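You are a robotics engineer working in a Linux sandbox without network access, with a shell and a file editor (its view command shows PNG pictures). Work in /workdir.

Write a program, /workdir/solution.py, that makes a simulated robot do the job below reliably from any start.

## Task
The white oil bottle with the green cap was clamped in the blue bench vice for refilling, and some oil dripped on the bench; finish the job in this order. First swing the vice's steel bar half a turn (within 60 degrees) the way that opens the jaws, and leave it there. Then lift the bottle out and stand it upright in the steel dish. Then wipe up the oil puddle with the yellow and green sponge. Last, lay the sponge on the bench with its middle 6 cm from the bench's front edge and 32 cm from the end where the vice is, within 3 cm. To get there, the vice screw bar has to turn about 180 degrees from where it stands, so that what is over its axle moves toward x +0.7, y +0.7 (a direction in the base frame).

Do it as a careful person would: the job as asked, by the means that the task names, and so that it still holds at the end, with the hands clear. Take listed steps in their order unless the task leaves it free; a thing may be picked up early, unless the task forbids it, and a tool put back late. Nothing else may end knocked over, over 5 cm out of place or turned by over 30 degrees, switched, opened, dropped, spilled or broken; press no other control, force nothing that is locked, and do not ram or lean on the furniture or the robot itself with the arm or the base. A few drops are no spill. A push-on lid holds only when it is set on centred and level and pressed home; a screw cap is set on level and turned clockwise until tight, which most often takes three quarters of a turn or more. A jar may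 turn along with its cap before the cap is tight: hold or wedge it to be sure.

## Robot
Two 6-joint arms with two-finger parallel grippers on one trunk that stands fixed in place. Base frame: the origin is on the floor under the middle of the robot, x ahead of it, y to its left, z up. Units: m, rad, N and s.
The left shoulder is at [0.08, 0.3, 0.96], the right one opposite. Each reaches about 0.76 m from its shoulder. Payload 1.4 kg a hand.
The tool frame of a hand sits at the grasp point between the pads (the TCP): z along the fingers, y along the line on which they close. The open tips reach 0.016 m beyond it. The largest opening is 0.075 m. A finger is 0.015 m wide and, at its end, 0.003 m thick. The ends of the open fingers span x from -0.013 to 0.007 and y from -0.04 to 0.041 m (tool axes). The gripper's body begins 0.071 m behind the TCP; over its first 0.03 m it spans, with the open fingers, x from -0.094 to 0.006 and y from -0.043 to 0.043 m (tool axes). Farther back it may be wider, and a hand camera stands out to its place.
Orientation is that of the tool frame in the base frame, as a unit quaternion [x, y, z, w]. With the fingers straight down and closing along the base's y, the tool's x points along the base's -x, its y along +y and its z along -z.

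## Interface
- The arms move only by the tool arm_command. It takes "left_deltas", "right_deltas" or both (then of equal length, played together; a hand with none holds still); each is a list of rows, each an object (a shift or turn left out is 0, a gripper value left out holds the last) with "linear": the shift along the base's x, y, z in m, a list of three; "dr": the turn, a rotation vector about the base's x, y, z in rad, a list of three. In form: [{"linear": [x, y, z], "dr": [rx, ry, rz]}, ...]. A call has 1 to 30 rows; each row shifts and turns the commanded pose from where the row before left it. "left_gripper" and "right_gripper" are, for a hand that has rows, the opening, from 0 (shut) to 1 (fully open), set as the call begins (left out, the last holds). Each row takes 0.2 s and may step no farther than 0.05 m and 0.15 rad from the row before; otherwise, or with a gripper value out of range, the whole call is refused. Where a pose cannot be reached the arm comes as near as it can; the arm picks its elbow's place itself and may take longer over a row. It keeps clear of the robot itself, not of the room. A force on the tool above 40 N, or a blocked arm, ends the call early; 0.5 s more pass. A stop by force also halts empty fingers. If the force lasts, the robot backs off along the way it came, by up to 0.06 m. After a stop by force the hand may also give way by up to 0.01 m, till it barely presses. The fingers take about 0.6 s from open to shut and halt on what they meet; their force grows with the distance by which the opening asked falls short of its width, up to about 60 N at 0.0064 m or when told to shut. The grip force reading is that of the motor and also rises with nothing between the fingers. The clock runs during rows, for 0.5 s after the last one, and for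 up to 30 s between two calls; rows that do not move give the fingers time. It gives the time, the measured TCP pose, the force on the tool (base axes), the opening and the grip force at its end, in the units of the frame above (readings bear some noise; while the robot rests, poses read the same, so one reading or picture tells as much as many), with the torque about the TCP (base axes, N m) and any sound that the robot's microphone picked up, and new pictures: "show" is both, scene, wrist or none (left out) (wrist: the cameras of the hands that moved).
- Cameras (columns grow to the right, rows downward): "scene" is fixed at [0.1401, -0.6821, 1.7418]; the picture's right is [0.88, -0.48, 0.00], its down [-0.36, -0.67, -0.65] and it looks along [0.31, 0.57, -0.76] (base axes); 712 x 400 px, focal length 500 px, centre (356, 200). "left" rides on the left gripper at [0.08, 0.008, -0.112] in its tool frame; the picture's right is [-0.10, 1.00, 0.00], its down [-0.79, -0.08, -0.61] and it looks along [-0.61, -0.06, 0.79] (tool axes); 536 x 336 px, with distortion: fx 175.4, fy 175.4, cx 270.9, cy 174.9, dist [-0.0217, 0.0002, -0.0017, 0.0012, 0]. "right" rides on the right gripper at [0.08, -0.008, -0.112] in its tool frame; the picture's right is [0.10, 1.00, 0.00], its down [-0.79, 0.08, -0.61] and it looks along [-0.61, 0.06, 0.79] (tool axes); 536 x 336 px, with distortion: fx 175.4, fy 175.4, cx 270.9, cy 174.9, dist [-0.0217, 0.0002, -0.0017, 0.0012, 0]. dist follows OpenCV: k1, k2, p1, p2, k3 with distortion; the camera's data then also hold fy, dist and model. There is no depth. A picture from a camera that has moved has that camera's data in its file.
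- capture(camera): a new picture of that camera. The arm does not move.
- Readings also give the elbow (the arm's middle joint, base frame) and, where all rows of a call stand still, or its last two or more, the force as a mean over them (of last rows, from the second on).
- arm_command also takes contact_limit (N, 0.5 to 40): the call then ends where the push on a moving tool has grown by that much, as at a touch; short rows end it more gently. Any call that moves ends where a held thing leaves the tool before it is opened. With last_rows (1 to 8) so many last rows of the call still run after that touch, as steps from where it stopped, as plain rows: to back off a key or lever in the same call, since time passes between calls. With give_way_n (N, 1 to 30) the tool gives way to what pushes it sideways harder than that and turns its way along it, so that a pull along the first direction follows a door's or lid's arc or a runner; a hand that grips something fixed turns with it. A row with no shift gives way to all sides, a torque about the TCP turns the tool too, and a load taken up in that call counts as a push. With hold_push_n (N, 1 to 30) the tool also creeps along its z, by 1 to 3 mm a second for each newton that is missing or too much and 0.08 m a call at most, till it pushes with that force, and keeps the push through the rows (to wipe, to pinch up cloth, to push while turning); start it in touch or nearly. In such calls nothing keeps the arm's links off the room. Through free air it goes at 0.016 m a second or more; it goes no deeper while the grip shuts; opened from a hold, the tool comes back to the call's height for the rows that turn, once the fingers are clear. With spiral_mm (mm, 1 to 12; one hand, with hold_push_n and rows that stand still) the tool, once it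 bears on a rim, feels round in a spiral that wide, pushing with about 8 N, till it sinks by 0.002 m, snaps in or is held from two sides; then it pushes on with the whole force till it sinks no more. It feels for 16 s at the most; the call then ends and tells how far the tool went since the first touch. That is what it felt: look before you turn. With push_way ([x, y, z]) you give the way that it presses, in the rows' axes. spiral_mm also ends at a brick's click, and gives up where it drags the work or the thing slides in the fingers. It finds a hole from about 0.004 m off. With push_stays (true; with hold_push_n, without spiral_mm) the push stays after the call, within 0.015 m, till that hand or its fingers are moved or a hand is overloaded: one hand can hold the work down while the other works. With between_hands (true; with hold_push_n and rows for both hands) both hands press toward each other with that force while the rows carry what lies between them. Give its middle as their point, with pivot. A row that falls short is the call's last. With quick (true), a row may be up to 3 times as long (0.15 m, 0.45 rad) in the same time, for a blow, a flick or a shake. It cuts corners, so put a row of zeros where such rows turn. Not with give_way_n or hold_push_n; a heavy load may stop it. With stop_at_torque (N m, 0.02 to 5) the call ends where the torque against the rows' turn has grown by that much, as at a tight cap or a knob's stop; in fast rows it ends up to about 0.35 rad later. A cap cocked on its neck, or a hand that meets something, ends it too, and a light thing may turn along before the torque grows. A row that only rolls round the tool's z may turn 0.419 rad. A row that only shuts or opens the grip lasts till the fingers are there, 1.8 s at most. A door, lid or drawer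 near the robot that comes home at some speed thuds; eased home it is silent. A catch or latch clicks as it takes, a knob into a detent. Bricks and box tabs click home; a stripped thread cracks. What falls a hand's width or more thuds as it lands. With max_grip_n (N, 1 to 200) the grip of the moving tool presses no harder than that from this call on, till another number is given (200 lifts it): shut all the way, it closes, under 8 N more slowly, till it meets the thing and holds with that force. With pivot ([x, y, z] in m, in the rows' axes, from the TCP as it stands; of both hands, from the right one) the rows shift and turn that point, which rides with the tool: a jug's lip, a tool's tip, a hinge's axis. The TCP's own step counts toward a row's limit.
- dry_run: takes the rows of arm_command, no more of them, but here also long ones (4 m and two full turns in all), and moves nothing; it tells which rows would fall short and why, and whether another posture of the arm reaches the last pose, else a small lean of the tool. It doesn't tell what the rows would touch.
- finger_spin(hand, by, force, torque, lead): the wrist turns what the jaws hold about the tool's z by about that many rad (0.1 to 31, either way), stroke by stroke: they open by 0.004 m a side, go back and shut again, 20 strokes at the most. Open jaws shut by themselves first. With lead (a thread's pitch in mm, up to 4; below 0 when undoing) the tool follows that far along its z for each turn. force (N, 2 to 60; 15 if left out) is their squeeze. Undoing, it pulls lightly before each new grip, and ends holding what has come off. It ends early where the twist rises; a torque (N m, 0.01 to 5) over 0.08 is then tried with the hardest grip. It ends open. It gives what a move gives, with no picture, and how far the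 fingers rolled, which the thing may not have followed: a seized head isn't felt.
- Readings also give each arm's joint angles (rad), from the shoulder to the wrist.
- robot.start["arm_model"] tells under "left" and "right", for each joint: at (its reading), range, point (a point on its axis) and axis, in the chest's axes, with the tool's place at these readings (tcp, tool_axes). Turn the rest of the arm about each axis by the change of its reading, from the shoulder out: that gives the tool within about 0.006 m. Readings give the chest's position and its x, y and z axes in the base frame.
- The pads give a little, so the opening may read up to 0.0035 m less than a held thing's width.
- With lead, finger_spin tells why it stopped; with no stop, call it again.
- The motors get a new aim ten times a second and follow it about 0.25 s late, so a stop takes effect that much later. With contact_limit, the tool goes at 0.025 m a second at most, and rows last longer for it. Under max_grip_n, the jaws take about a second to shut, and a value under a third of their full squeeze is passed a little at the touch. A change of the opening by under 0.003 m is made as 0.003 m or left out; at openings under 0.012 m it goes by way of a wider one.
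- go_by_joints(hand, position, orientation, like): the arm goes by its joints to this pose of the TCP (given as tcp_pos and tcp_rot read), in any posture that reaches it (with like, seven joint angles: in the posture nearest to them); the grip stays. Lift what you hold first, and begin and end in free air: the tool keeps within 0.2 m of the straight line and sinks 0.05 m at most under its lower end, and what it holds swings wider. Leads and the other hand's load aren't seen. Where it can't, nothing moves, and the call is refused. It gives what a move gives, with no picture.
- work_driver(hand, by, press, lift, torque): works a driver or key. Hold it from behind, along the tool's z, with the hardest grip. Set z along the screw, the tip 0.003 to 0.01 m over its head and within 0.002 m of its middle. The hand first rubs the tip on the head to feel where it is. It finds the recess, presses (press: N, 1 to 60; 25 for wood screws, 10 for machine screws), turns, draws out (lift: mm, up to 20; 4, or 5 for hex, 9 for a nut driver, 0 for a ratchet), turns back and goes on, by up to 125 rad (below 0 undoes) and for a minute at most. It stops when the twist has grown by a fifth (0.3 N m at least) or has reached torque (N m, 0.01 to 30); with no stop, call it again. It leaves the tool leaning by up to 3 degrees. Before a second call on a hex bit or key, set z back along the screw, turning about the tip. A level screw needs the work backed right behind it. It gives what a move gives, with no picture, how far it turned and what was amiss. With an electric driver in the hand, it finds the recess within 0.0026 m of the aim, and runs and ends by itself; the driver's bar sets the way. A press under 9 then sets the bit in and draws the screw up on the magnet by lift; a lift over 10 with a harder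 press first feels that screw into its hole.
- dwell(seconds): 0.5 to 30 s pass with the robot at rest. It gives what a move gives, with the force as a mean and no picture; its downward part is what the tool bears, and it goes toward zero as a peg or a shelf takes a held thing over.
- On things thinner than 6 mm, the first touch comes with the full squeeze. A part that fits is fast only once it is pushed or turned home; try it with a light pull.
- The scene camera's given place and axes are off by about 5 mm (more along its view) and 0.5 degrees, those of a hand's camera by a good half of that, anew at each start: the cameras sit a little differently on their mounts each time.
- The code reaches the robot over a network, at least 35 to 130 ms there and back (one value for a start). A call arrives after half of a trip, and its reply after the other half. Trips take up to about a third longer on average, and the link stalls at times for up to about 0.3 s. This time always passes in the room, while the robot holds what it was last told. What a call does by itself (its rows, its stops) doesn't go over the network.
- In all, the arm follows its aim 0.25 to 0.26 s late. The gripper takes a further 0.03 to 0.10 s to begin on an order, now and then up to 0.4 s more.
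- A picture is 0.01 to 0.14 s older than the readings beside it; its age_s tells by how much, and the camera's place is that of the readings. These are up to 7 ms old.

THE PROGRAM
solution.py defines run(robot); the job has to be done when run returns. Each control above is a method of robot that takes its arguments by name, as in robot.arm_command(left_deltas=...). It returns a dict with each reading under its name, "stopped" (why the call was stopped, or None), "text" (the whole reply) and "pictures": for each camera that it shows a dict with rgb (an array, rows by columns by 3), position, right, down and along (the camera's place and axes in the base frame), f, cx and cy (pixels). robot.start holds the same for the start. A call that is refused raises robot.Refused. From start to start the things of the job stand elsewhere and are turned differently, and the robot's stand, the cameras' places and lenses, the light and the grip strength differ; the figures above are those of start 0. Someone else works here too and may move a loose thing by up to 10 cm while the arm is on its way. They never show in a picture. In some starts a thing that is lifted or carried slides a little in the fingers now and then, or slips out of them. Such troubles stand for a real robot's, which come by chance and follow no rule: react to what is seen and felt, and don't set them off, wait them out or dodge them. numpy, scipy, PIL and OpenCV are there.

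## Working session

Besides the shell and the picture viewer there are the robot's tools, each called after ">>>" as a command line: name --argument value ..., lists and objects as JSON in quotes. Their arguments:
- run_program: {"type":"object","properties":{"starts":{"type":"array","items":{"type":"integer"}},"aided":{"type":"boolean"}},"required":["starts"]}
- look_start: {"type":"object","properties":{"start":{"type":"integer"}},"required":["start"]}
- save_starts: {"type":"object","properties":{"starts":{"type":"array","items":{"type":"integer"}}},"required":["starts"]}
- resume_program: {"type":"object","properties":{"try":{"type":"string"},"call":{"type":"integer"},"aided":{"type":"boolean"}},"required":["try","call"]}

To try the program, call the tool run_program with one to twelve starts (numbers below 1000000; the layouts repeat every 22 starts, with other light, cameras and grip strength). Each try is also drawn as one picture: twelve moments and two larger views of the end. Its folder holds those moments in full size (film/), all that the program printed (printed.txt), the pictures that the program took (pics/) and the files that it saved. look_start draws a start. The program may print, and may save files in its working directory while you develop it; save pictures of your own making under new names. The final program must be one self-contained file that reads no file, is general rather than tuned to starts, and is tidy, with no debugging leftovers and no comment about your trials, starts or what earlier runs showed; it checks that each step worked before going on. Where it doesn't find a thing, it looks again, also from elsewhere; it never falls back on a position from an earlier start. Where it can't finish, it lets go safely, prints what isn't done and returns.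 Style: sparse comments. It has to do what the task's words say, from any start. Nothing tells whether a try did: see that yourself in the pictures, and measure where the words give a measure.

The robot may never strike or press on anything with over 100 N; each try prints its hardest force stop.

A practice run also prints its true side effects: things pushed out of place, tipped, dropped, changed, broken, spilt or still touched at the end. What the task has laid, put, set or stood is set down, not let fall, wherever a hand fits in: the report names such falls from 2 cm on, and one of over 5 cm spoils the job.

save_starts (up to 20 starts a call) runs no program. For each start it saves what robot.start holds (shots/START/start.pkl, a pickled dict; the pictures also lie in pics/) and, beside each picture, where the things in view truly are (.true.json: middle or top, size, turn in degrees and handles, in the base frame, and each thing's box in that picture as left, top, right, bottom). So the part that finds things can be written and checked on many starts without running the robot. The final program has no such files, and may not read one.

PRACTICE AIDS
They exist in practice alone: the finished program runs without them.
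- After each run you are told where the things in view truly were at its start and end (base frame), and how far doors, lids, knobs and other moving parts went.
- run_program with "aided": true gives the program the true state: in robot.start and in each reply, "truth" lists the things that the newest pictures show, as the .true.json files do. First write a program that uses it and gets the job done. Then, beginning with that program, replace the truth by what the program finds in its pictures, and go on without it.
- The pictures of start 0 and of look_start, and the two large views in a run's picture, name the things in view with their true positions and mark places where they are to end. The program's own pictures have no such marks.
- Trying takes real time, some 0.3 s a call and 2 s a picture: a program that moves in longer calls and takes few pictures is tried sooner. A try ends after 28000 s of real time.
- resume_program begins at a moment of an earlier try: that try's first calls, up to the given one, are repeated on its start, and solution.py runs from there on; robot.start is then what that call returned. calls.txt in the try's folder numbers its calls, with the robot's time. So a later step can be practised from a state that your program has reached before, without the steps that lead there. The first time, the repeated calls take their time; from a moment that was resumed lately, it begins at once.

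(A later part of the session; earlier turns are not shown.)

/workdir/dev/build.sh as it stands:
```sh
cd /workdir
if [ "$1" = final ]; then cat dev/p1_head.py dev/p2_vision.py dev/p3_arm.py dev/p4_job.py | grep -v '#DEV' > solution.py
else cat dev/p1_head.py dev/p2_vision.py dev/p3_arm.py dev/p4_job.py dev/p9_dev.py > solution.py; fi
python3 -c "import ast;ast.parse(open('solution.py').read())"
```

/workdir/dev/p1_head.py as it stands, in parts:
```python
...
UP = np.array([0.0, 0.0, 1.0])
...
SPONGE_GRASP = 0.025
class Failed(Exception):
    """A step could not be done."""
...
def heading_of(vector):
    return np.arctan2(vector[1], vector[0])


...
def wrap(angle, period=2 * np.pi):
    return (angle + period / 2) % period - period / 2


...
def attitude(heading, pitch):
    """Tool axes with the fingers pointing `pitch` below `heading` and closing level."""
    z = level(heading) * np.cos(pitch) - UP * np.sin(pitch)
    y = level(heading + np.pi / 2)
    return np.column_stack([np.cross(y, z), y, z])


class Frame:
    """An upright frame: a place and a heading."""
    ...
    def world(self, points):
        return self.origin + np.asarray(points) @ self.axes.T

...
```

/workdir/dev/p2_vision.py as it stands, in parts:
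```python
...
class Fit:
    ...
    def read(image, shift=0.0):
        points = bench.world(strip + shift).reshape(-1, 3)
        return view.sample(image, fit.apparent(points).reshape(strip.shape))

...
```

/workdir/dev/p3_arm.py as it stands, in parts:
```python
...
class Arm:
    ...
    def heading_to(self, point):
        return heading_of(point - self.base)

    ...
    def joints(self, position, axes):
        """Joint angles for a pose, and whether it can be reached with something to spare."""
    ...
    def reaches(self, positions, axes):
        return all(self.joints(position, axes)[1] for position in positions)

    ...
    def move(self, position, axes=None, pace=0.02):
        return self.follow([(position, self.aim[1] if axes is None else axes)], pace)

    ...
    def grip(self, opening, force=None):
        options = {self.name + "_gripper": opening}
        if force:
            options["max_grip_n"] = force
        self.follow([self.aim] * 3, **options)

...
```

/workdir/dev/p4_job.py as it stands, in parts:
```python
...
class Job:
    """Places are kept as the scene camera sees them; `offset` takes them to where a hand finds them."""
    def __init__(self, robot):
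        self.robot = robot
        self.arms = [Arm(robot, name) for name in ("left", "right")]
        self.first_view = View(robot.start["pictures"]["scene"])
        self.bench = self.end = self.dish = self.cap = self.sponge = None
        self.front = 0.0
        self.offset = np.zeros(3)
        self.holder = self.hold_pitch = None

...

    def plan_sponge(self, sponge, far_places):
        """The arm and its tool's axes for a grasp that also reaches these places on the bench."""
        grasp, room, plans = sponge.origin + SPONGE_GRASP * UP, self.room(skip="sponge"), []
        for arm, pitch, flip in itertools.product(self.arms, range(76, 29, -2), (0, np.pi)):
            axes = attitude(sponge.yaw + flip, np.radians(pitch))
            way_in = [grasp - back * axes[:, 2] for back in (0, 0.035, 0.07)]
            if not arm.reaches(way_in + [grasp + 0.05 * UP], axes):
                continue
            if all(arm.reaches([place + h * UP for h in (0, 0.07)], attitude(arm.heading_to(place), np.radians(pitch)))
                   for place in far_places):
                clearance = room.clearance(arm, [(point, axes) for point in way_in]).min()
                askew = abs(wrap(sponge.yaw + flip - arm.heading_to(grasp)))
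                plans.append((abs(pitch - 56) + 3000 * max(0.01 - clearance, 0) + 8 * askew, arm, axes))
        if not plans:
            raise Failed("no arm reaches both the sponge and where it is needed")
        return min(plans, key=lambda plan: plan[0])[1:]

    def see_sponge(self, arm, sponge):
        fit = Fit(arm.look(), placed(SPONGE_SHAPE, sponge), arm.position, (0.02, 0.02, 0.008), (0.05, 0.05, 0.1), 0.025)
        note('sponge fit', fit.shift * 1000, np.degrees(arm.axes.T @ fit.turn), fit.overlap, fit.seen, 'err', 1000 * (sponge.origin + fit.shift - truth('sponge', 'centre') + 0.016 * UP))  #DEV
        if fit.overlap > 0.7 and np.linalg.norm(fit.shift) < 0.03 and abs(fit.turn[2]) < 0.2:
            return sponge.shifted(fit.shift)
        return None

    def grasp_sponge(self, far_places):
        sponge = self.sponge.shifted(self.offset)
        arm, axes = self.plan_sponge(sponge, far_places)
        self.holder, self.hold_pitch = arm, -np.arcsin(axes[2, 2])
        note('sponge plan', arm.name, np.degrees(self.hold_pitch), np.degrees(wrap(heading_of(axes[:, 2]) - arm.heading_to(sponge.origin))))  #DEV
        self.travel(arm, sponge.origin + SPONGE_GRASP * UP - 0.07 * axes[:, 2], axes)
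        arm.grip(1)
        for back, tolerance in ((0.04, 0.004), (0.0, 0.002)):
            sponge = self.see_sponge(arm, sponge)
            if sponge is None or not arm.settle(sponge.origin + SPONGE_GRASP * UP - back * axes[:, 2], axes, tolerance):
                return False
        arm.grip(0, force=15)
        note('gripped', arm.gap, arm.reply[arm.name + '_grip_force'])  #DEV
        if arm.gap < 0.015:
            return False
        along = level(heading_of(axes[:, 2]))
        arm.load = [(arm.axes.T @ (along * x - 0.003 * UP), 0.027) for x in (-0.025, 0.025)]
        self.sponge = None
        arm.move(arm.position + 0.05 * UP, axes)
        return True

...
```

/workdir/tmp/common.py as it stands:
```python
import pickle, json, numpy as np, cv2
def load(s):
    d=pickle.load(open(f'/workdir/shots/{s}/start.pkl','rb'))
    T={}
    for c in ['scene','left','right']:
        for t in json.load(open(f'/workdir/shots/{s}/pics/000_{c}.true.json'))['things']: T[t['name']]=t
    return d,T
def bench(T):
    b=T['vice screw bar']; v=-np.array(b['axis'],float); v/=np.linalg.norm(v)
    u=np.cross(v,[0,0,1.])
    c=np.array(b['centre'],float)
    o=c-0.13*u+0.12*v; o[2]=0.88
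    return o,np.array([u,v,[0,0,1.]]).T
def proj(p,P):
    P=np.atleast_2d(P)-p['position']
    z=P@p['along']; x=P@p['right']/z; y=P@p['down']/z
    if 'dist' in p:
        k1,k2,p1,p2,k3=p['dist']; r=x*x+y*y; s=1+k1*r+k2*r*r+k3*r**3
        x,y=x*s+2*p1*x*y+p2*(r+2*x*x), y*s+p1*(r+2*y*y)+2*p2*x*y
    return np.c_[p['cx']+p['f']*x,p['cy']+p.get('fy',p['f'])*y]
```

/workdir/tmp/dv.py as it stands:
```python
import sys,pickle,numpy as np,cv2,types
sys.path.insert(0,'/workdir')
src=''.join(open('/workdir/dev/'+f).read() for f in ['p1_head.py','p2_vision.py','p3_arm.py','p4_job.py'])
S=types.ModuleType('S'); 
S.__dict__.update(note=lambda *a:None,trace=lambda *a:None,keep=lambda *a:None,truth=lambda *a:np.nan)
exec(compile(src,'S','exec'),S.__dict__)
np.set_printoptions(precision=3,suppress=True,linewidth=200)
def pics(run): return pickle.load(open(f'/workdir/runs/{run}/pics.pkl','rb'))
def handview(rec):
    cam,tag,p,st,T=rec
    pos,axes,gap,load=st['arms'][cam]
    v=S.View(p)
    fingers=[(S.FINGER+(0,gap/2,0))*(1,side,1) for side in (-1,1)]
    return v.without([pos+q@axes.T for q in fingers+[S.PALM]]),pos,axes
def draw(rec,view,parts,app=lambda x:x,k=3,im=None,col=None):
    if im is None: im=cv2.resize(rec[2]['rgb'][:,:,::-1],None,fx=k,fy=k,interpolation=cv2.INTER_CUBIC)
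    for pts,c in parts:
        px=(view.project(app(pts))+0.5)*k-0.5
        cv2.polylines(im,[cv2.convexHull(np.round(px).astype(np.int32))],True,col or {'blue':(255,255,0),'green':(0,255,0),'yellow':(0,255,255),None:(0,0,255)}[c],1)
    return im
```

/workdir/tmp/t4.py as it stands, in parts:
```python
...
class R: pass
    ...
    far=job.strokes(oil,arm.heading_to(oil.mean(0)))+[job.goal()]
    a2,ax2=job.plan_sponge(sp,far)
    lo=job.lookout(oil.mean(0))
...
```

```bash
cd /workdir/tmp && cat > t5.py <<'EOF'
exec(open('t4.py').read().split('for s in range')[0])
s=2
d,T=load(s); o,B=tb(T); true=S.Frame(o+0.13*B[:,0],S.heading_of(B[:,0]))
r=R(); r.start=d; job=S.Job(r)
co=np.array(T['sponge']['corners']); ee=max([co[1]-co[0],co[2]-co[1]],key=lambda x:np.linalg.norm(x[:2]))
sp=S.Frame(np.r_[T['sponge']['centre'][:2],0.88],S.heading_of(ee))
print(true.origin,sp.origin,np.degrees(sp.yaw),T['steel parts dish']['centre'])
for arm in job.arms:
  print(arm.limits)
  for pitch in (76,66,56,46,36):
    for flip in (0,np.pi):
        axes=S.attitude(sp.yaw+flip,np.radians(pitch)); g=sp.origin+0.025*S.UP
        print(arm.name,pitch,flip,[arm.joints(q,axes) for q in (g,)],arm.reaches([g-0.07*axes[:,2]],axes),arm.reaches([g+0.05*S.UP],axes), arm.reaches([true.world((0.185,0.07,0.07))],S.attitude(arm.heading_to(true.world((0.185,0.07,0))),np.radians(pitch))))
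EOF
python3 t5.py
```

```text
[0.48 0.17 0.88] [ 0.546 -0.263  0.88 ] -99.6733554324035 [0.67, -0.122, 0.901]
[2.059 3.054 1.536 2.059]
left 76 0 [(array([-0.861,  1.311,  0.   ,  1.433, -0.187,  0.863]), np.False_)] False False False
left 76 3.141592653589793 [(array([-0.856,  1.317,  0.   ,  1.741,  0.188, -2.273]), np.False_)] False False False
left 66 0 [(array([-0.83 ,  1.306,  0.   ,  1.329, -0.327,  0.866]), np.False_)] False False False
left 66 3.141592653589793 [(array([-0.887,  1.332,  0.   ,  1.855,  0.311, -2.334]), np.False_)] False False False
left 56 0 [(array([-0.797,  1.311,  0.   ,  1.213, -0.469,  0.851]), np.False_)] False False False
left 56 3.141592653589793 [(array([-0.915,  1.354,  0.   ,  1.977,  0.423, -2.41 ]), np.False_)] False False False
left 46 0 [(array([-0.765,  1.325,  0.   ,  1.08 , -0.612,  0.814]), np.False_)] False False True
left 46 3.141592653589793 [(array([-0.94 ,  1.382,  0.   ,  2.112,  0.521, -2.504]), np.False_)] False False True
left 36 0 [(array([-0.735,  1.351,  0.   ,  0.915, -0.751,  0.746]), np.False_)] False False True
left 36 3.141592653589793 [(array([-0.962,  1.418,  0.   ,  2.26 ,  0.604, -2.617]), np.False_)] False False True
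[2.059 3.054 1.536 2.059]
right 76 0 [(array([ 0.071,  1.013,  0.354,  1.594, -0.237,  1.818]), np.False_)] False False False
right 76 3.141592653589793 [(array([ 0.081,  0.942,  0.487,  1.411,  0.237, -1.314]), np.True_)] False False False
right 66 0 [(array([ 0.13 ,  1.2  ,  0.   ,  1.832, -0.399,  1.896]), np.False_)] False False False
right 66 3.141592653589793 [(array([ 0.02 ,  0.882,  0.607,  1.329,  0.411, -1.364]), np.True_)] False False False
right 56 0 [(array([ 0.185,  1.227,  0.   ,  1.904, -0.552,  1.99 ]), np.False_)] False False True
right 56 3.141592653589793 [(array([-0.04 ,  0.849,  0.696,  1.27 ,  0.588, -1.415]), np.True_)] False False True
right 46 0 [(array([ 0.235,  1.265,  0.   ,  1.999, -0.693,  2.107]), np.False_)] False False True
right 46 3.141592653589793 [(array([-0.097,  0.841,  0.759,  1.233,  0.765, -1.471]), np.True_)] False True True
right 36 0 [(array([ 0.278,  1.315,  0.   ,  2.124, -0.817,  2.255]), np.False_)] False False True
right 36 3.141592653589793 [(array([-0.149,  0.856,  0.797,  1.221,  0.942, -1.538]), np.True_)] False True True
```

```bash
cd /workdir && python3 - <<'EOF'
s=open('dev/p4_job.py').read()
a=s.index('    def plan_sponge('); b=s.index('    def see_sponge(')
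s=s[:a]+'''    def plan_sponge(self, sponge, far_places):
        """The arm, tool axes and way in of a grasp with which these places can be reached too."""
        grasp, room, plans = sponge.origin + SPONGE_GRASP * UP, self.room(skip="sponge"), []
        for arm, pitch in itertools.product(self.arms, range(76, 29, -2)):
            if not all(arm.reaches([place, place + 0.07 * UP], attitude(arm.heading_to(place), np.radians(pitch)))
                       for place in far_places):
                continue
            for flip, skew, steep in itertools.product((0, 180), (0, -10, 10), (False, True)):
                heading = sponge.yaw + np.radians(flip + skew)
                axes = attitude(heading, np.radians(pitch))
                way = 0.05 * UP if steep else -0.07 * axes[:, 2]
                way_in = [grasp + share * way for share in (0, 0.6, 1)]
                if arm.reaches(way_in + [grasp + 0.04 * UP], axes):
                    clearance = room.clearance(arm, [(point, axes) for point in way_in]).min()
                    cost = (abs(pitch - 56) + 3000 * max(0.01 - clearance, 0) + 3 * abs(skew) + 10 * steep
                            + 8 * abs(wrap(heading - arm.heading_to(grasp))))
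                    plans.append((cost, arm, axes, way))
        if not plans:
            raise Failed("no arm reaches both the sponge and where it is needed")
        return min(plans, key=lambda plan: plan[0])[1:]

'''+s[b:]
s=s.replace("arm, axes = self.plan_sponge(sponge, far_places)","arm, axes, way = self.plan_sponge(sponge, far_places)")
s=s.replace('''sponge.origin + SPONGE_GRASP * UP - 0.07 * axes[:, 2], axes)
        arm.grip(1)
        for back, tolerance in ((0.04, 0.004), (0.0, 0.002)):''','''sponge.origin + SPONGE_GRASP * UP + way, axes)
        arm.grip(1)
        for share, tolerance in ((0.6, 0.004), (0.0, 0.002)):''')
s=s.replace("SPONGE_GRASP * UP - back * axes[:, 2], axes, tolerance)","SPONGE_GRASP * UP + share * way, axes, tolerance)")
s=s.replace("""        self.sponge = None
        arm.move(arm.position + 0.05 * UP, axes)""","""        self.sponge = None
        arm.move(arm.position + 0.04 * UP, axes)""")
open('dev/p4_job.py','w').write(s)
EOF
sh dev/build.sh; cd tmp; sed -i 's/a2,ax2=job/a2,ax2,w2=job/; s/,.| look./,w2,"| look"/' t4.py; python3 t4.py
```

```text
0 right 10 0 slide [0.0, 0.0, 0.0] dish swing 0 [0.024] True | sponge right 56 -22 [-0.032  0.022  0.058] | look ('right', 65) 0.1
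1 right 6 0 slide [0.0, 0.0, 0.0] dish swing -30 [0.026] True | sponge right 54 42 [-0.033 -0.024  0.057] | look ('right', 55) 0.1
2 right 20 20 slide [0.0, 0.0, 0.0] dish swing 0 [0.041] True | sponge right 46 76 [0.   0.   0.05] | look ('right', 55) 0.1
3 right 20 0 slide [0.0, 0.0, 0.0] dish swing 0 [0.041] True | sponge right 56 44 [-0.028 -0.028  0.058] | look ('right', 65) 0.1
4 right 6 0 slide [0.0, 0.0, 0.0] dish swing -15 [0.026] True | sponge right 54 -19 [-0.035  0.022  0.057] | look ('right', 55) 0.1
5 right 10 0 slide [0.0, 0.0, 0.0] dish swing 0 [0.024] True | sponge right 56 39 [-0.029 -0.026  0.058] | look ('right', 65) 0.1
6 right 6 0 slide [0.0, 0.0, 0.0] dish swing 15 [0.028] True | sponge right 52 28 [-0.038 -0.02   0.055] | look ('right', 55) 0.1
7 right 10 0 slide [0.0, 0.0, 0.0] dish swing 0 [0.024] True | sponge right 56 49 [-0.023 -0.031  0.058] | look ('right', 65) 0.1
8 right 10 0 slide [0.0, 0.0, 0.0] dish swing 0 [0.024] True | sponge right 56 41 [-0.028 -0.028  0.058] | look ('right', 65) 0.1
9 right 10 0 slide [0.0, 0.0, 0.0] dish swing 0 [0.024] True | sponge right 56 32 [-0.031 -0.024  0.058] | look ('right', 65) 0.1
10 right 10 0 slide [0.0, 0.0, 0.0] dish swing 0 [0.024] True | sponge right 56 41 [-0.028 -0.028  0.058] | look ('right', 65) 0.1
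11 right 4 0 slide [0.015, 0.03, 0.045] dish swing 30 [0.025] True | sponge right 46 49 [-0.032 -0.036  0.05 ] | look ('right', 55) 0.0
12 right 16 0 slide [0.0, 0.0, 0.0] dish swing 0 [0.037] True | sponge right 56 45 [-0.032 -0.023  0.058] | look ('right', 65) 0.1
13 right 10 0 slide [0.0, 0.0, 0.0] dish swing 0 [0.024] True | sponge right 56 -49 [-0.027  0.028  0.058] | look ('right', 65) 0.1
14 right 6 0 slide [0.0, 0.0, 0.0] dish swing 15 [0.019] True | sponge right 54 26 [-0.037 -0.018  0.057] | look ('right', 55) 0.1
15 right 4 0 slide [0.0, 0.01, 0.025] dish swing 15 [0.025] True | sponge right 50 49 [-0.024 -0.038  0.054] | look ('right', 55) 0.1
16 right 16 0 slide [0.0, 0.0, 0.0] dish swing 0 [0.037] True | sponge right 56 21 [-0.039  0.001  0.058] | look ('right', 65) 0.1
17 right 10 0 slide [0.0, 0.0, 0.0] dish swing 0 [0.024] True | sponge right 56 38 [-0.027 -0.028  0.058] | look ('right', 65) 0.1
18 right 6 0 slide [0.0, 0.0, 0.0] dish swing 0 [0.027] True | sponge right 54 32 [-0.038 -0.015  0.057] | look ('right', 55) 0.1
19 left 20 20 slide [0.0, 0.0, 0.0] dish swing 0 [0.041] True | sponge left 56 -55 [-0.014  0.037  0.058] | look ('left', 75) 0.1
20 right 6 0 slide [0.0, 0.0, 0.0] dish swing 0 [0.022] True | sponge right 54 70 [-0.023 -0.034  0.057] | look ('right', 55) 0.1
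21 right 4 0 slide [0.0, 0.01, 0.025] dish swing -15 [0.025] True | sponge right 50 19 [-0.044 -0.009  0.054] | look ('right', 55) 0.1
```

>>> run_program --starts '[0,2,11,19]' --aided true

```text
start 0: the program ran to its end; ended at 176 s after 114 calls; force stops 0; side effects: none; picture: runs/008_start0/film.png
truly, at the start (base frame, m): vice screw bar middle [0.587, 0.078, 0.926], turned to 2880.0 degrees (shut 0.0, open 200.0); silicone oil bottle middle [0.658, 0.014, 1.004], turned -135.0 degrees; steel parts dish middle [0.587, -0.332, 0.901], turned -135.0 degrees; sponge middle [0.433, -0.385, 0.896]; ink pad middle [0.265, -0.548, 0.888], turned -135.0 degrees; battery charger middle [0.509, -0.537, 0.904], turned -135.0 degrees; spare battery pack middle [0.523, -0.552, 0.927], turned -135.0 degrees; left side bench drawer middle [0.623, -0.379, 0.741], slid to 0.0 (shut 0.0, open 0.385); vice jaw middle [0.64, 0.025, 0.95], slid to 0.048 (shut 0.0, open 0.08); lid middle [0.658, 0.014, 1.061], turned -135.0 degrees
truly, at the end (base frame, m): vice screw bar middle [0.585, 0.08, 0.926], turned to 3046.0 degrees (shut 0.0, open 200.0); silicone oil bottle middle [0.566, -0.327, 0.955], turned -167.0 degrees; steel parts dish middle [0.587, -0.332, 0.901], turned -135.0 degrees; sponge middle [0.569, -0.181, 0.896]; side bench top top [0.366, -0.748, 0.88], turned -135.0 degrees; rubber stamp middle [0.156, -0.636, 0.919], turned -135.0 degrees; ink pad middle [0.265, -0.548, 0.888], turned -135.0 degrees; parts scale tare button middle [0.289, -0.721, 0.899], slid to -0.0 (shut 0.0, open 0.002); parts scale middle [0.389, -0.742, 0.889], turned -135.0 degrees; motor test switch middle [0.092, -0.87, 0.951], turned to 0.0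 degrees (shut 0.0, open 60.0); spare battery pack middle [0.523, -0.552, 0.927], turned -135.0 degrees; battery charger middle [0.509, -0.537, 0.904], turned -135.0 degrees; motor test stand cord middle [0.265, -0.921, 0.889]
truly, parts that move: vice screw bar turns from 0 (shut) to 200 (open) degrees: 2880 at the start, 2880 to 3046 on the way, 3046 at the end; left side bench drawer slides from 0 (shut) to 385 (open) mm: 0 at the start, 0 to 0 on the way, 0 at the end; vice jaw slides from 0 (shut) to 80 (open) mm: 48 at the start, 48 to 50.8 on the way, 50.8 at the end; second right small parts cabinet drawer slides from 0 (shut) to 125 (open) mm: 0 at the start, 0 to 0 on the way, 0 at the end; top right small parts cabinet drawer slides from 0 (shut) to 125 (open) mm: 0 at the start, 0 to 0 on the way, 0 at the end; third right small parts cabinet drawer slides from 0 (shut) to 125 (open) mm: 0 at the start, 0 to 0 on the way, 0 at the end; second third small parts cabinet drawer slides from 0 (shut) to 125 (open) mm: 0 at the start, 0 to 0 on the way, 0 at the end; bottom right small parts cabinet drawer slides from 0 (shut) to 125 (open) mm: 0 at the start, 0 to 0 on the way, 0 at the end

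start 2: the program ran to its end; ended at 172 s after 113 calls; force stops 0; side effects: none; picture: runs/008_start2/film.png
truly, at the start (base frame, m): vice screw bar middle [0.36, 0.17, 0.926], turned to 2880.0 degrees (shut 0.0, open 200.0); silicone oil bottle middle [0.455, 0.175, 1.004], turned -90.0 degrees; steel parts dish middle [0.67, -0.122, 0.901], turned -177.0 degrees; sponge middle [0.546, -0.263, 0.896]; vice jaw middle [0.435, 0.17, 0.95], slid to 0.048 (shut 0.0, open 0.08); lid middle [0.455, 0.175, 1.061], turned -90.0 degrees; ink pad middle [0.575, -0.5, 0.888], turned -90.0 degrees; battery charger middle [0.74, -0.32, 0.904], turned -90.0 degrees; spare battery pack middle [0.76, -0.32, 0.927], turned -90.0 degrees; rubber stamp middle [0.56, -0.64, 0.919], turned -90.0 degrees; left side bench drawer middle [0.708, -0.127, 0.741], slid to 0.0 (shut 0.0, open 0.385); parts scale tare button middle [0.714, -0.605, 0.899], slid to -0.0 (shut 0.0, open 0.002); route card middle [0.8, 0.1, 0.881], turned -90.0 degrees
truly, at the end (base frame, m): vice screw bar middle [0.357, 0.17, 0.926], turned to 3056.5 degrees (shut 0.0, open 200.0); silicone oil bottle middle [0.649, -0.126, 0.955], turned -144.0 degrees; steel parts dish middle [0.67, -0.122, 0.901], turned -177.0 degrees; sponge middle [0.526, -0.032, 0.896]; side bench top top [0.788, -0.57, 0.88], turned -90.0 degrees; vice jaw middle [0.432, 0.17, 0.95], slid to 0.0509 (shut 0.0, open 0.08); ink pad middle [0.575, -0.5, 0.888], turned -90.0 degrees; rubber stamp middle [0.56, -0.64, 0.919], turned -90.0 degrees; lid middle [0.649, -0.126, 1.012], turned -144.0 degrees
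truly, parts that move: vice screw bar turns from 0 (shut) to 200 (open) degrees: 2880 at the start, 2880 to 3056.5 on the way, 3056.5 at the end; vice jaw slides from 0 (shut) to 80 (open) mm: 48 at the start, 48 to 50.9 on the way, 50.9 at the end; left side bench drawer slides from 0 (shut) to 385 (open) mm: 0 at the start, 0 to 0 on the way, 0 at the end; parts scale tare button slides from 0 (shut) to 2 (open) mm: -0 at the start, -0 to -0 on the way, -0 at the end; top right small parts cabinet drawer slides from 0 (shut) to 125 (open) mm: 0 at the start, 0 to 0 on the way, 0 at the end; second right small parts cabinet drawer slides from 0 (shut) to 125 (open) mm: 0 at the start, 0 to 0 on the way, 0 at the end; third right small parts cabinet drawer slides from 0 (shut) to 125 (open) mm: 0 at the start, 0 to 0 on the way, 0 at the end; top third small parts cabinet drawer slides from 0 (shut) to 125 (open) mm: 0 at the start, 0 to 0 on the way, 0 at the end

start 11: the program ran to its end; ended at 156 s after 98 calls; force stops 0; side effects: sponge was laid on the spill, not wiped over it; picture: runs/008_start11/film.png
truly, at the start (base frame, m): vice screw bar middle [0.657, 0.078, 0.926], turned to 2880.0 degrees (shut 0.0, open 200.0); silicone oil bottle middle [0.729, 0.014, 1.004], turned -135.0 degrees; steel parts dish middle [0.658, -0.332, 0.901], turned -135.0 degrees; sponge middle [0.503, -0.309, 0.896]; side bench top top [0.437, -0.748, 0.88], turned -135.0 degrees; ink pad middle [0.336, -0.548, 0.888], turned -135.0 degrees; rubber stamp middle [0.226, -0.636, 0.919], turned -135.0 degrees; battery charger middle [0.58, -0.537, 0.904], turned -135.0 degrees; spare battery pack middle [0.594, -0.552, 0.927], turned -135.0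 degrees; left side bench drawer middle [0.693, -0.379, 0.741], slid to 0.0 (shut 0.0, open 0.385); vice jaw middle [0.71, 0.025, 0.95], slid to 0.048 (shut 0.0, open 0.08); parts scale tare button middle [0.36, -0.721, 0.899], slid to -0.0 (shut 0.0, open 0.002)
truly, at the end (base frame, m): vice screw bar middle [0.656, 0.08, 0.926], turned to 3046.5 degrees (shut 0.0, open 200.0); silicone oil bottle middle [0.727, 0.016, 1.004], turned -135.0 degrees; steel parts dish middle [0.658, -0.332, 0.901], turned -135.0 degrees; sponge middle [0.503, -0.309, 0.896]; side bench top top [0.437, -0.748, 0.88], turned -135.0 degrees; ink pad middle [0.336, -0.548, 0.888], turned -135.0 degrees; rubber stamp middle [0.226, -0.636, 0.919], turned -135.0 degrees; battery charger middle [0.58, -0.537, 0.904], turned -135.0 degrees; spare battery pack middle [0.594, -0.552, 0.927], turned -135.0 degrees; parts scale tare button middle [0.36, -0.721, 0.899], slid to -0.0 (shut 0.0, open 0.002); parts scale middle [0.46, -0.742, 0.889], turned -135.0 degrees
truly, parts that move: vice screw bar turns from 0 (shut) to 200 (open) degrees: 2880 at the start, 2880 to 3046.5 on the way, 3046.5 at the end; left side bench drawer slides from 0 (shut) to 385 (open) mm: 0 at the start, 0 to 0 on the way, 0 at the end; vice jaw slides from 0 (shut) to 80 (open) mm: 48 at the start, 48 to 50.8 on the way, 50.8 at the end; parts scale tare button slides from 0 (shut) to 2 (open) mm: -0 at the start, -0 to -0 on the way, -0 at the end
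Stopped: the bottle does not stand in the dish. Not done: standing the bottle in the dish, wiping up the oil, laying the sponge down.

start 19: the program ran to its end; ended at 232 s after 130 calls; force stops 0; side effects: none; picture: runs/008_start19/film.png
truly, at the start (base frame, m): vice screw bar middle [0.31, 0.52, 0.926], turned to 2880.0 degrees (shut 0.0, open 200.0); silicone oil bottle middle [0.405, 0.525, 1.004], turned -90.0 degrees; steel parts dish middle [0.608, 0.223, 0.901], turned 83.0 degrees; sponge middle [0.462, 0.2, 0.896]; side bench top top [0.738, -0.22, 0.88], turned -90.0 degrees; rubber stamp middle [0.51, -0.29, 0.919], turned -90.0 degrees; ink pad middle [0.525, -0.15, 0.888], turned -90.0 degrees; vice jaw middle [0.385, 0.52, 0.95], slid to 0.048 (shut 0.0, open 0.08); lid middle [0.405, 0.525, 1.061], turned -90.0 degrees; motor test switch middle [0.63, -0.5, 0.951], turned to 0.0 degrees (shut 0.0, open 60.0); right side bench drawer middle [0.658, -0.422, 0.741], slid to 0.0 (shut 0.0, open 0.385); parts scale middle [0.75, -0.2, 0.889], turned -90.0 degrees; motor test stand cord middle [0.789, -0.414, 0.889]; battery charger middle [0.69, 0.03, 0.904], turned -90.0 degrees
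truly, at the end (base frame, m): silicone oil bottle middle [0.582, 0.216, 0.955], turned -151.0 degrees; steel parts dish middle [0.608, 0.223, 0.901], turned 83.0 degrees; sponge middle [0.465, 0.31, 0.912]; side bench top top [0.738, -0.22, 0.88], turned -90.0 degrees; rubber stamp middle [0.51, -0.29, 0.919], turned -90.0 degrees; vice jaw middle [0.382, 0.52, 0.95], slid to 0.0508 (shut 0.0, open 0.08); ink pad middle [0.525, -0.15, 0.888], turned -90.0 degrees; motor test switch middle [0.63, -0.5, 0.951], turned to 0.0 degrees (shut 0.0, open 60.0)
truly, parts that move: vice screw bar turns from 0 (shut) to 200 (open) degrees: 2880 at the start, 2880 to 3049.3 on the way, 3049.3 at the end; vice jaw slides from 0 (shut) to 80 (open) mm: 48 at the start, 48 to 50.8 on the way, 50.8 at the end; motor test switch turns from 0 (shut) to 60 (open) degrees: 0 at the start, 0 to 0 on the way, 0 at the end; right side bench drawer slides from 0 (shut) to 385 (open) mm: 0 at the start, 0 to 0 on the way, 0 at the end; top right small parts cabinet drawer slides from 0 (shut) to 125 (open) mm: 0 at the start, 0 to 0 on the way, 0 at the end; second right small parts cabinet drawer slides from 0 (shut) to 125 (open) mm: 0 at the start, 0 to 0 on the way, 0 at the end; left side bench drawer slides from 0 (shut) to 385 (open) mm: 0 at the start, 0 to 0 on the way, 0 at the end; third right small parts cabinet drawer slides from 0 (shut) to 125 (open) mm: 0 at the start, 0 to 0 on the way, 0 at the end
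Stopped: the sponge was not found. Not done: laying the sponge down.
```

```bash
cd /workdir && cat > tmp/lg.sh <<'EOF'
for d in "$@"; do echo "== $d"; grep -v '      \.' /workdir/runs/$d/log.txt | grep -v -E 'route .* clear 0\.(0[2-9]|[1-9])|   wipe|NEWKEYS' | sed 's/  */ /g; s/\[ /[/g'; done
EOF
sh tmp/lg.sh 008_start0 008_start11 008_start19
```

```text
== 008_start0
[5 11] survey [0.672 -0.01 0.88 ] -135.140 front -0.002 dish [0.585 -0.338 0.88 ] sponge [0.431 -0.392 0.88 ]
[5 11] bar plan left 0 30
[7 15] vice fit [-4. 9.1 5.4] [0.1 4.3 3.8] 0.874 0.917 score 0.945
[7 15] bar angle 177.000 end -0.121 hub err [-3.9 6.7 5.4] TRUE 0.000
[7 15] route left 7 clear 0.019
[21 31] pushed 177.000 252.000 258.625 lead [-17.9 -0.2 -27.1]
[24 36] vice fit [2.7 -1.7 -3.3] [0.4 2.5 4.6] 0.876 0.906 score 0.917
[24 36] bar angle 73.500 end -0.121 hub err [-0.2 4. 2.1] TRUE 73.300
[24 36] turned 76.500
[40 55] pushed 73.500 177.000 175.830 lead [-2. 11.5 -23.7]
[43 59] vice fit [-1.4 3.8 -1.9] [1. 2.1 4.4] 0.898 0.955 score 0.988
[43 59] bar angle 165.000 end -0.121 hub err [-0.6 6.8 0.2] TRUE 166.000
[43 59] turned 168.000
[45 63] dish [0.585 -0.338 0.88 ] err [-4.4 5.1 0.2]
[45 63] bottle plan right 10.000 0.000 [[0. 0. 0.029]
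 [0. 0. 0.059]
 [0. 0. 0.088]]
[48 71] cap fit [15.6 1.6 1.6] [-0.7 2.6 4.1] 0.829 1.000 err [12.3 3.7 1.7]
[50 73] cap fit [-2.9 -0.6 -2.8] [-0.5 -0.2 3.7] 0.855 1.000 err [9.5 3.1 -1.1]
[52 77] gripped 0.022 33.400
[54 80] lift 0.022 33.000 [0.654 0.013 1.025] 1
[55 81] lift 0.022 33.100 [0.656 0.014 1.067] 1
[56 82] lift 0.022 32.900 [0.657 0.015 1.091] 0
[58 89] over dish 0.022 33.800 [0.585 -0.338 0.88 ] [0.587 -0.332 0.901] [0.565 -0.325 1.014] 1
[66 98] touch -0.002 [-0.004 0.001 -0.017]
[71 106] find_bottle [0.565 -0.332 1.013] 0.668
[71 106] bottle [0.565 -0.332 1.013] err [-3.5 6.4 1.2] 0
[72 106] dish [0.585 -0.338 0.88 ] err [-4.4 5.1 0.2]
[73 106] oil view 513 513 953 45
[73 106] oil 513 [0.14 0.031 0. ] [0.23 0.103 0. ]
[74 106] sponge [0.431 -0.392 0.88 ] err [-5.1 4.5 0.2]
[74 106] sponge plan right 56.000 -21.689
[77 112] sponge fit [14.1 -2.2 -2.1] [3. 3.1 3.4] 0.903 1.000 err [9. 2.3 -2. ]
[79 113] sponge fit [-3.2 -2.4 -1.6] [1.7 2.7 3.6] 0.890 1.000 err [5.8 -0.1 -3.6]
[82 120] gripped 0.036 9.200
[98 150] oil view 0 0 1086 65
[98 150] oil left 0
[108 165] touch -0.006 [-0.009 -0.001 -0.017]
[113 172] sponge [0.567 -0.186 0.88 ] err [-4.9 6.6 0.2]
[113 172] laid [-5.4 6.1 -0. ]
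== 008_start11
[5 11] survey [0.743 -0.012 0.88 ] -135.185 front -0.001 dish [0.657 -0.338 0.88 ] sponge [0.503 -0.315 0.88 ]
[5 11] bar plan left 0 25
[7 15] vice fit [2. 9.4 -4.9] [1.7 6.3 -0.6] 0.898 0.983 score 0.941
[7 15] bar angle 177.000 end -0.123 hub err [2.3 5.3 -4.9] TRUE 0.000
[7 15] route left 10 clear 0.019
[19 31] pushed 177.000 252.000 249.855 lead [-16.5 -0.9 -24.4]
[22 36] vice fit [1.741 -0.956 -1.027] [2. 5.4 -0.7] 0.872 0.905 score 0.829
[22 36] bar angle 63.000 end -0.123 hub err [4. 3.3 -5.9] TRUE 63.800
[22 36] turned 66.000
[39 57] pushed 63.000 177.000 176.585 lead [-5.5 9.2 -30.7]
[42 62] vice fit [-1.9 3.8 -3.1] [2.4 4.7 -0.3] 0.893 0.980 score 0.986
[42 62] bar angle 165.000 end -0.123 hub err [3.1 6.1 -9. ] TRUE 166.500
[42 62] turned 168.000
[44 66] dish [0.657 -0.338 0.88 ] err [1.2 6.6 -9. ]
[44 66] bottle plan right 4.000 0.000 [[-0.007 -0.007 0.029]
 [-0.018 -0.018 0.059]
 [-0.028 -0.028 0.088]]
[47 73] cap fit [31.1 13.3 22.1] [-0. -4. -0.8] 0.583 1.000 err [31.6 14.6 13.1]
[52 82] find_bottle [0.728 0.012 1.061] 0.729
[52 82] bottle [0.728 0.012 1.061] err [2.6 8.3 -9. ] 0
[53 82] dish [0.657 -0.338 0.88 ] err [1.2 6.6 -9. ]
[53 82] bottle plan right 2.000 0.000 [[-0.007 -0.007 0.029]
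 [-0.014 -0.014 0.059]
 [-0.025 -0.025 0.088]]
[56 88] cap fit [39.4 11.9 24.9] [-0.2 -4.8 -0.7] 0.462 1.000 err [42. 20.2 15.9]
[61 97] find_bottle [0.728 0.012 1.061] 0.728
[61 97] bottle [0.728 0.012 1.061] err [2.7 8.2 -9. ] 0
[62 97] dish [0.657 -0.338 0.88 ] err [1.2 6.6 -9. ]
[62 97] bottle plan right 2.000 -0.000 [[-0.007 -0.007 0.029]
 [-0.014 -0.014 0.059]
 [-0.025 -0.025 0.088]]
[65 103] cap fit [35.4 10.3 25.3] [0.1 -4.3 -1.3] 0.466 1.000 err [38.1 18.5 16.3]
[70 111] find_bottle [0.728 0.012 1.061] 0.726
[70 111] bottle [0.728 0.012 1.061] err [2.5 8.2 -9. ] 0
[71 111] dish [0.657 -0.338 0.88 ] err [1.2 6.6 -9. ]
[71 111] bottle plan right 2.000 0.000 [[-0.007 -0.007 0.029]
 [-0.014 -0.014 0.059]
 [-0.025 -0.025 0.088]]
[74 118] cap fit [41.7 12.9 25.3] [-0.2 -4.7 -0.6] 0.456 1.000 err [44.2 21. 16.3]
[79 126] find_bottle [0.728 0.012 1.061] 0.725
[79 126] bottle [0.728 0.012 1.061] err [2.6 8.2 -9. ] 0
[80 126] dish [0.657 -0.338 0.88 ] err [1.2 6.6 -9. ]
[80 126] bottle plan right 2.000 0.000 [[-0.007 -0.007 0.029]
 [-0.014 -0.014 0.059]
 [-0.025 -0.025 0.088]]
[83 132] cap fit [41. 12.8 27.2] [-0. -4. -1.3] 0.463 1.000 err [43.6 21. 18.3]
[88 141] find_bottle [0.728 0.012 1.061] 0.726
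[88 141] bottle [0.728 0.012 1.061] err [2.6 8.3 -9. ] 0
[89 141] dish [0.657 -0.338 0.88 ] err [1.2 6.6 -9. ]
[89 141] bottle plan right 2.000 0.000 [[-0.007 -0.007 0.029]
 [-0.014 -0.014 0.059]
 [-0.025 -0.025 0.088]]
[92 147] cap fit [48. 16. 31.4] [-0.1 -2.8 -0.4] 0.428 1.000 err [50.7 24.3 22.5]
[97 156] find_bottle [0.728 0.012 1.061] 0.729
[97 156] bottle [0.728 0.012 1.061] err [2.7 8.2 -9. ] 0
[98 156] dish [0.657 -0.338 0.88 ] err [1.2 6.6 -9. ]
[98 156] FAILED the bottle does not stand in the dish
== 008_start19
[5 11] survey [0.434 0.518 0.88 ] -93.944 front -0.003 dish [0.609 0.218 0.88 ] sponge [0.46 0.196 0.88 ]
[5 11] bar plan left 0 30
[7 16] vice fit [-12.6 -3.9 9.1] [-3.2 4.2 1.2] 0.883 0.916 score 0.972
[7 16] bar angle 1.500 end -0.123 hub err [-8.9 2.2 9.1] TRUE 0.000
[18 30] pushed 181.500 252.000 252.214 lead [-10.9 -16.6 -15.1]
[21 35] vice fit [0.4 -3.1 -3.1] [-3.7 2.3 -0. ] 0.879 0.943 score 0.921
[21 35] bar angle 67.500 end -0.123 hub err [-7.4 -0.8 6. ] TRUE 67.700
[21 35] turned 66.000
[36 53] pushed 67.500 181.500 180.509 lead [-5.7 -2. -15. ]
[39 57] vice fit [-2.8 1.5 -1.7] [-3.3 1.9 0.2] 0.894 0.956 score 0.996
[39 57] bar angle 168.000 end -0.123 hub err [-8.2 0.7 4.3] TRUE 169.300
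[39 57] turned 166.500
[41 62] dish [0.609 0.218 0.88 ] err [-13.7 -10.3 4.3]
[41 62] bottle plan left 20.000 20.000 [[0. 0. 0.029]
 [0. 0. 0.059]
 [0. 0. 0.088]]
[44 68] cap fit [9. 18.9 1.7] [-1. 0.5 2.2] 0.859 1.000 err [1.5 8. 6. ]
[47 71] cap fit [-1.488 -0.354 -0.629] [-0.823 0.58 1.886] 0.886 1.000 err [0. 7.6 5.4]
[50 76] gripped 0.022 31.000
[52 78] lift 0.022 31.300 [0.402 0.523 1.028] 1
[53 79] lift 0.022 31.100 [0.402 0.524 1.059] 0
[54 81] lift 0.022 31.000 [0.397 0.523 1.089] 1
[57 89] over dish 0.022 31.400 [0.606 0.215 0.88 ] [0.608 0.223 0.901] [0.581 0.217 1.006] 2
[64 96] touch 0.004 [-0.003 0.002 -0.017]
[69 106] find_bottle [0.582 0.209 1.013] 0.614
[69 106] bottle [0.582 0.209 1.013] err [-15.4 -12. 5.3] 0
[70 106] dish [0.609 0.218 0.88 ] err [-13.7 -10.3 4.3]
[71 106] oil view 325 325 704 125
[74 118] oil view 493 595 1047 0
[74 118] oil 595 [0.122 0.057 0. ] [0.224 0.132 0. ]
[75 118] sponge [0.46 0.196 0.88 ] err [-17.1 -9. 4.3]
[75 118] sponge plan left 56.000 -51.647
[79 129] sponge fit [24.2 11.1 -0.2] [3.8 1.2 2.9] 0.903 1.000 err [7.2 2.1 4. ]
[82 131] sponge fit [-2.1 -3.2 -2.6] [1.7 1.2 3.3] 0.897 1.000 err [5. -1.1 1.5]
[89 141] gripped 0.025 9.500
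[90 142] route left 17 clear 0.010
[101 163] route left 12 clear 0.006
[103 168] oil view 0 0 1149 0
[103 168] oil left 0
[111 179] touch -0.005 [-0.004 0.001 -0.015]
[130 232] FAILED the sponge was not found
```

```bash
cd /workdir && python3 - <<'EOF'
import pickle
for r in ('008_start11','008_start19'):
    print([(i,p[0],p[1]) for i,p in enumerate(pickle.load(open(f'runs/{r}/pics.pkl','rb')))])
EOF
awk -F'[][ ]' '$2>=44 && $2<=50' runs/008_start11/log.txt | cut -c1-150;  awk -F'[][ ]' '$2>=80 && $2<=116' runs/008_start19/log.txt | cut -c1-150
```

```text
[(0, 'scene', 'survey 5'), (1, 'left', 'see_bar 7'), (2, 'left', 'see_bar 22'), (3, 'left', 'see_bar 42'), (4, 'scene', 'views 44'), (5, 'right', 'see_cap 47'), (6, 'scene', 'views 52'), (7, 'scene', 'views 53'), (8, 'right', 'see_cap 56'), (9, 'scene', 'views 61'), (10, 'scene', 'views 62'), (11, 'right', 'see_cap 65'), (12, 'scene', 'views 70'), (13, 'scene', 'views 71'), (14, 'right', 'see_cap 74'), (15, 'scene', 'views 79'), (16, 'scene', 'views 80'), (17, 'right', 'see_cap 83'), (18, 'scene', 'views 88'), (19, 'scene', 'views 89'), (20, 'right', 'see_cap 92'), (21, 'scene', 'views 97'), (22, 'scene', 'views 98')]
[(0, 'scene', 'survey 5'), (1, 'left', 'see_bar 7'), (2, 'left', 'see_bar 21'), (3, 'left', 'see_bar 39'), (4, 'scene', 'views 41'), (5, 'left', 'see_cap 44'), (6, 'left', 'see_cap 47'), (7, 'scene', 'stand_bottle 57'), (8, 'scene', 'views 69'), (9, 'scene', 'views 70'), (10, 'scene', 'views 71'), (11, 'left', 'views 73'), (12, 'scene', 'views 75'), (13, 'left', 'see_sponge 79'), (14, 'left', 'see_sponge 82'), (15, 'scene', 'views 103'), (16, 'scene', 'views 116'), (17, 'scene', 'views 118'), (18, 'left', 'views 120'), (19, 'left', 'views 123'), (20, 'left', 'views 126'), (21, 'right', 'views 129')]
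[44 66] dish [ 0.657 -0.338  0.88 ] err [ 1.2  6.6 -9. ]
[44 66] bottle plan right 4.000 0.000 [[-0.007 -0.007  0.029]
[44 66] route right 20 clear 0.040
[45 71]       . right [ 0.653 -0.02   1.063] lead [ 2.5  2.6 -0.4] gap 0.0000 gf 37.300 F [-4.9, -2.6, -0.7]
[46 73]       . right [ 0.654 -0.021  1.063] lead [ 1.9  3.8 -0.7] gap 0.0749 gf 0.000 F [-0.4, -0.7, -0.9]
[47 73] cap fit [31.1 13.3 22.1] [-0.  -4.  -0.8] 0.583 1.000 err [31.6 14.6 13.1]
[48 74]       . right [ 0.654 -0.019  1.064] lead [ 1.2  1.8 -5.5] gap 0.0749 gf 0.000 F [0.0, -0.9, 0.9]
[49 76]       . right [ 0.654 -0.019  1.064] lead [ 1.   1.9 -5.6] gap 0.0749 gf 0.100 F [-2.7, -1.2, 0.4]
[50 77]       . right [ 0.603 -0.044  1.082] lead [-3.1 -0.8  5.4] gap 0.0749 gf 0.000 F [6.3, 3.0, 0.9]
[50 77] route right 19 clear 0.075
[80 130]       . left [0.456 0.224 0.939] lead [ 2.9 -1.4 -1.2] gap 0.0750 gf 0.200 F [-6.8, 1.0, -0.6]
[81 131]       . left [0.46  0.222 0.943] lead [ 2.9  0.2 -0.7] gap 0.0750 gf 0.000 F [-4.5, 1.2, -1.1]
[82 131] sponge fit [-2.1 -3.2 -2.6] [1.7 1.2 3.3] 0.897 1.000 err [ 5.  -1.1  1.5]
[83 132]       . left [0.47  0.201 0.918] lead [  0.2  -2.  -12. ] gap 0.0750 gf 0.100 F [-1.4, 1.7, 3.8]
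[84 133]       . left [0.464 0.197 0.905] lead [  2.8   0.3 -10.1] gap 0.0750 gf 0.100 F [-4.5, -0.7, 0.8]
[85 134]       . left [0.47  0.197 0.902] lead [-0.4  1.8 -5.2] gap 0.0750 gf 0.000 F [1.3, -0.3, 2.8]
[86 135]       . left [0.466 0.2   0.901] lead [0.6 0.9 0.5] gap 0.0750 gf 0.000 F [-2.9, -1.6, -3.3]
[87 136]       . left [0.466 0.2   0.902] lead [1.5 0.2 4.6] gap 0.0750 gf 0.100 F [1.9, 0.5, -2.0]
[88 136]       . left [0.467 0.199 0.905] lead [ 1.2 -0.3  5.7] gap 0.0750 gf 0.000 F [4.7, -1.0, -0.2]
[89 141]       . left [0.468 0.199 0.908] lead [0.2 0.5 3.3] gap 0.0247 gf 9.500 F [-3.7, -1.2, 0.0]
[89 141] gripped 0.025 9.500
[90 142]       . left [0.468 0.199 0.944] lead [ 0.7 -0.3  3.9] gap 0.0247 gf 10.000 F [-6.4, 0.2, -2.6]
[90 142] route left 17 clear 0.010
[91 146]       . left [0.502 0.378 0.956] lead [-0.4  2.6 -7.1] gap 0.0247 gf 10.600 F [-0.4, 0.3, 1.6]
[92 148]       . left [0.503 0.384 0.916] lead [-2.   0.2 -5.5] gap 0.0247 gf 9.800 F [-3.8, -1.1, -0.3]
[93 149]       . left [0.504 0.382 0.904] lead [ -5.   -1.3 -14.6] gap 0.0247 gf 10.500 F [1.8, 0.2, 5.5]
[93 149]    wipe [ 3.  1. -5.] 0.025 [0.507 0.382 0.911]
[94 152]       . left [0.505 0.316 0.904] lead [-22.2 -19.2 -25.3] gap 0.0247 gf 10.000 F [3.7, 4.4, 3.5]
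[94 152]    wipe [17. 18. -6.] 0.025 [0.508 0.32  0.911]
[95 153]       . left [0.496 0.297 0.904] lead [-30.2 -18.1 -26.2] gap 0.0247 gf 10.600 F [5.3, 1.9, 4.0]
[95 153]    wipe [ 8. -1. -6.] 0.025 [0.499 0.301 0.911]
[96 154]       . left [0.492 0.294 0.904] lead [-34.5 -14.4 -25.9] gap 0.0247 gf 10.800 F [2.3, 2.0, 3.7]
[96 154]    wipe [ 4. -4. -6.] 0.025 [0.496 0.298 0.911]
[97 155]       . left [0.477 0.279 0.904] lead [-36.2 -11.2 -26.1] gap 0.0247 gf 10.300 F [4.4, 2.1, 5.5]
[97 155]    wipe [ 2. -3. -6.] 0.025 [0.482 0.284 0.911]
[98 158]       . left [0.469 0.35  0.902] lead [-19.7  18.5 -23.8] gap 0.0247 gf 10.700 F [-3.3, -4.1, 4.6]
[98 158]    wipe [-16. -30.  -8.] 0.025 [0.473 0.345 0.91 ]
[99 160]       . left [0.478 0.367 0.9  ] lead [-12.6  30.7 -25. ] gap 0.0248 gf 10.700 F [-4.7, -5.7, 7.1]
[99 160]    wipe [ -7. -12.  -9.] 0.025 [0.482 0.361 0.909]
[100 161]       . left [0.488 0.384 0.901] lead [-15.3  25.7 -26.1] gap 0.0248 gf 10.400 F [-3.4, -5.4, 8.3]
[100 161]    wipe [ 3.  5. -9.] 0.025 [0.491 0.378 0.909]
[101 163]       . left [0.486 0.381 0.945] lead [1.4 3.2 5.9] gap 0.0247 gf 10.700 F [-0.7, -2.0, -3.5]
[101 163] route left 12 clear 0.006
[102 168]       . left [0.313 0.255 1.098] lead [-0.9  0.2  1.7] gap 0.0247 gf 10.000 F [0.2, 1.4, -2.2]
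[103 168] oil view 0 0 1149 0
[103 168] oil left 0
[103 168] route left 11 clear 0.035
[104 172]       . left [0.464 0.309 0.955] lead [-1.1  2.5 -6.1] gap 0.0247 gf 10.200 F [1.6, 0.3, 3.3]
[105 173]       . left [0.462 0.313 0.929] lead [-0.1  1.9 -6.2] gap 0.0247 gf 9.900 F [1.4, -0.1, 2.2]
[106 174]       . left [0.463 0.312 0.922] lead [-1.1  2.6 -6.7] gap 0.0247 gf 10.000 F [-0.7, 0.0, 1.3]
[107 175]       . left [0.462 0.313 0.916] lead [-0.9  2.6 -5.8] gap 0.0247 gf 10.000 F [0.4, -0.8, 1.3]
[108 176]       . left [0.462 0.313 0.912] lead [-0.9  2.4 -7.2] gap 0.0247 gf 10.500 F [-0.2, -1.5, 2.0]
[109 177]       . left [0.462 0.313 0.907] lead [-1.5  2.3 -7.2] gap 0.0247 gf 10.600 F [-1.3, -1.0, 2.9]
[110 178]       . left [0.463 0.313 0.905] lead [ -2.7   2.  -10.3] gap 0.0247 gf 10.400 F [-4.8, -1.7, 2.4]
[111 179]       . left [0.464 0.313 0.905] lead [ -4.4   1.3 -14.5] gap 0.0247 gf 10.100 F [-2.0, -1.7, 4.9]
[111 179] touch -0.005 [-0.004  0.001 -0.015]
[112 180]       . left [0.463 0.313 0.906] lead [-3.5  1.5 -5.9] gap 0.0247 gf 10.300 F [2.1, -0.1, 1.2]
[113 182]       . left [0.463 0.313 0.905] lead [-3.5  1.5 -5.8] gap 0.0750 gf 0.000 F [0.2, -0.7, 0.5]
[114 184]       . left [0.429 0.311 0.972] lead [-0.   1.1  2.9] gap 0.0750 gf 0.200 F [-3.6, 0.9, -2.2]
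[114 184] route left 9 clear 0.041
[115 186]       . left [0.331 0.252 1.098] lead [-2.9  1.1  1.9] gap 0.0750 gf 0.100 F [0.8, 0.9, -1.7]
[116 186] route left 22 clear 0.073
```

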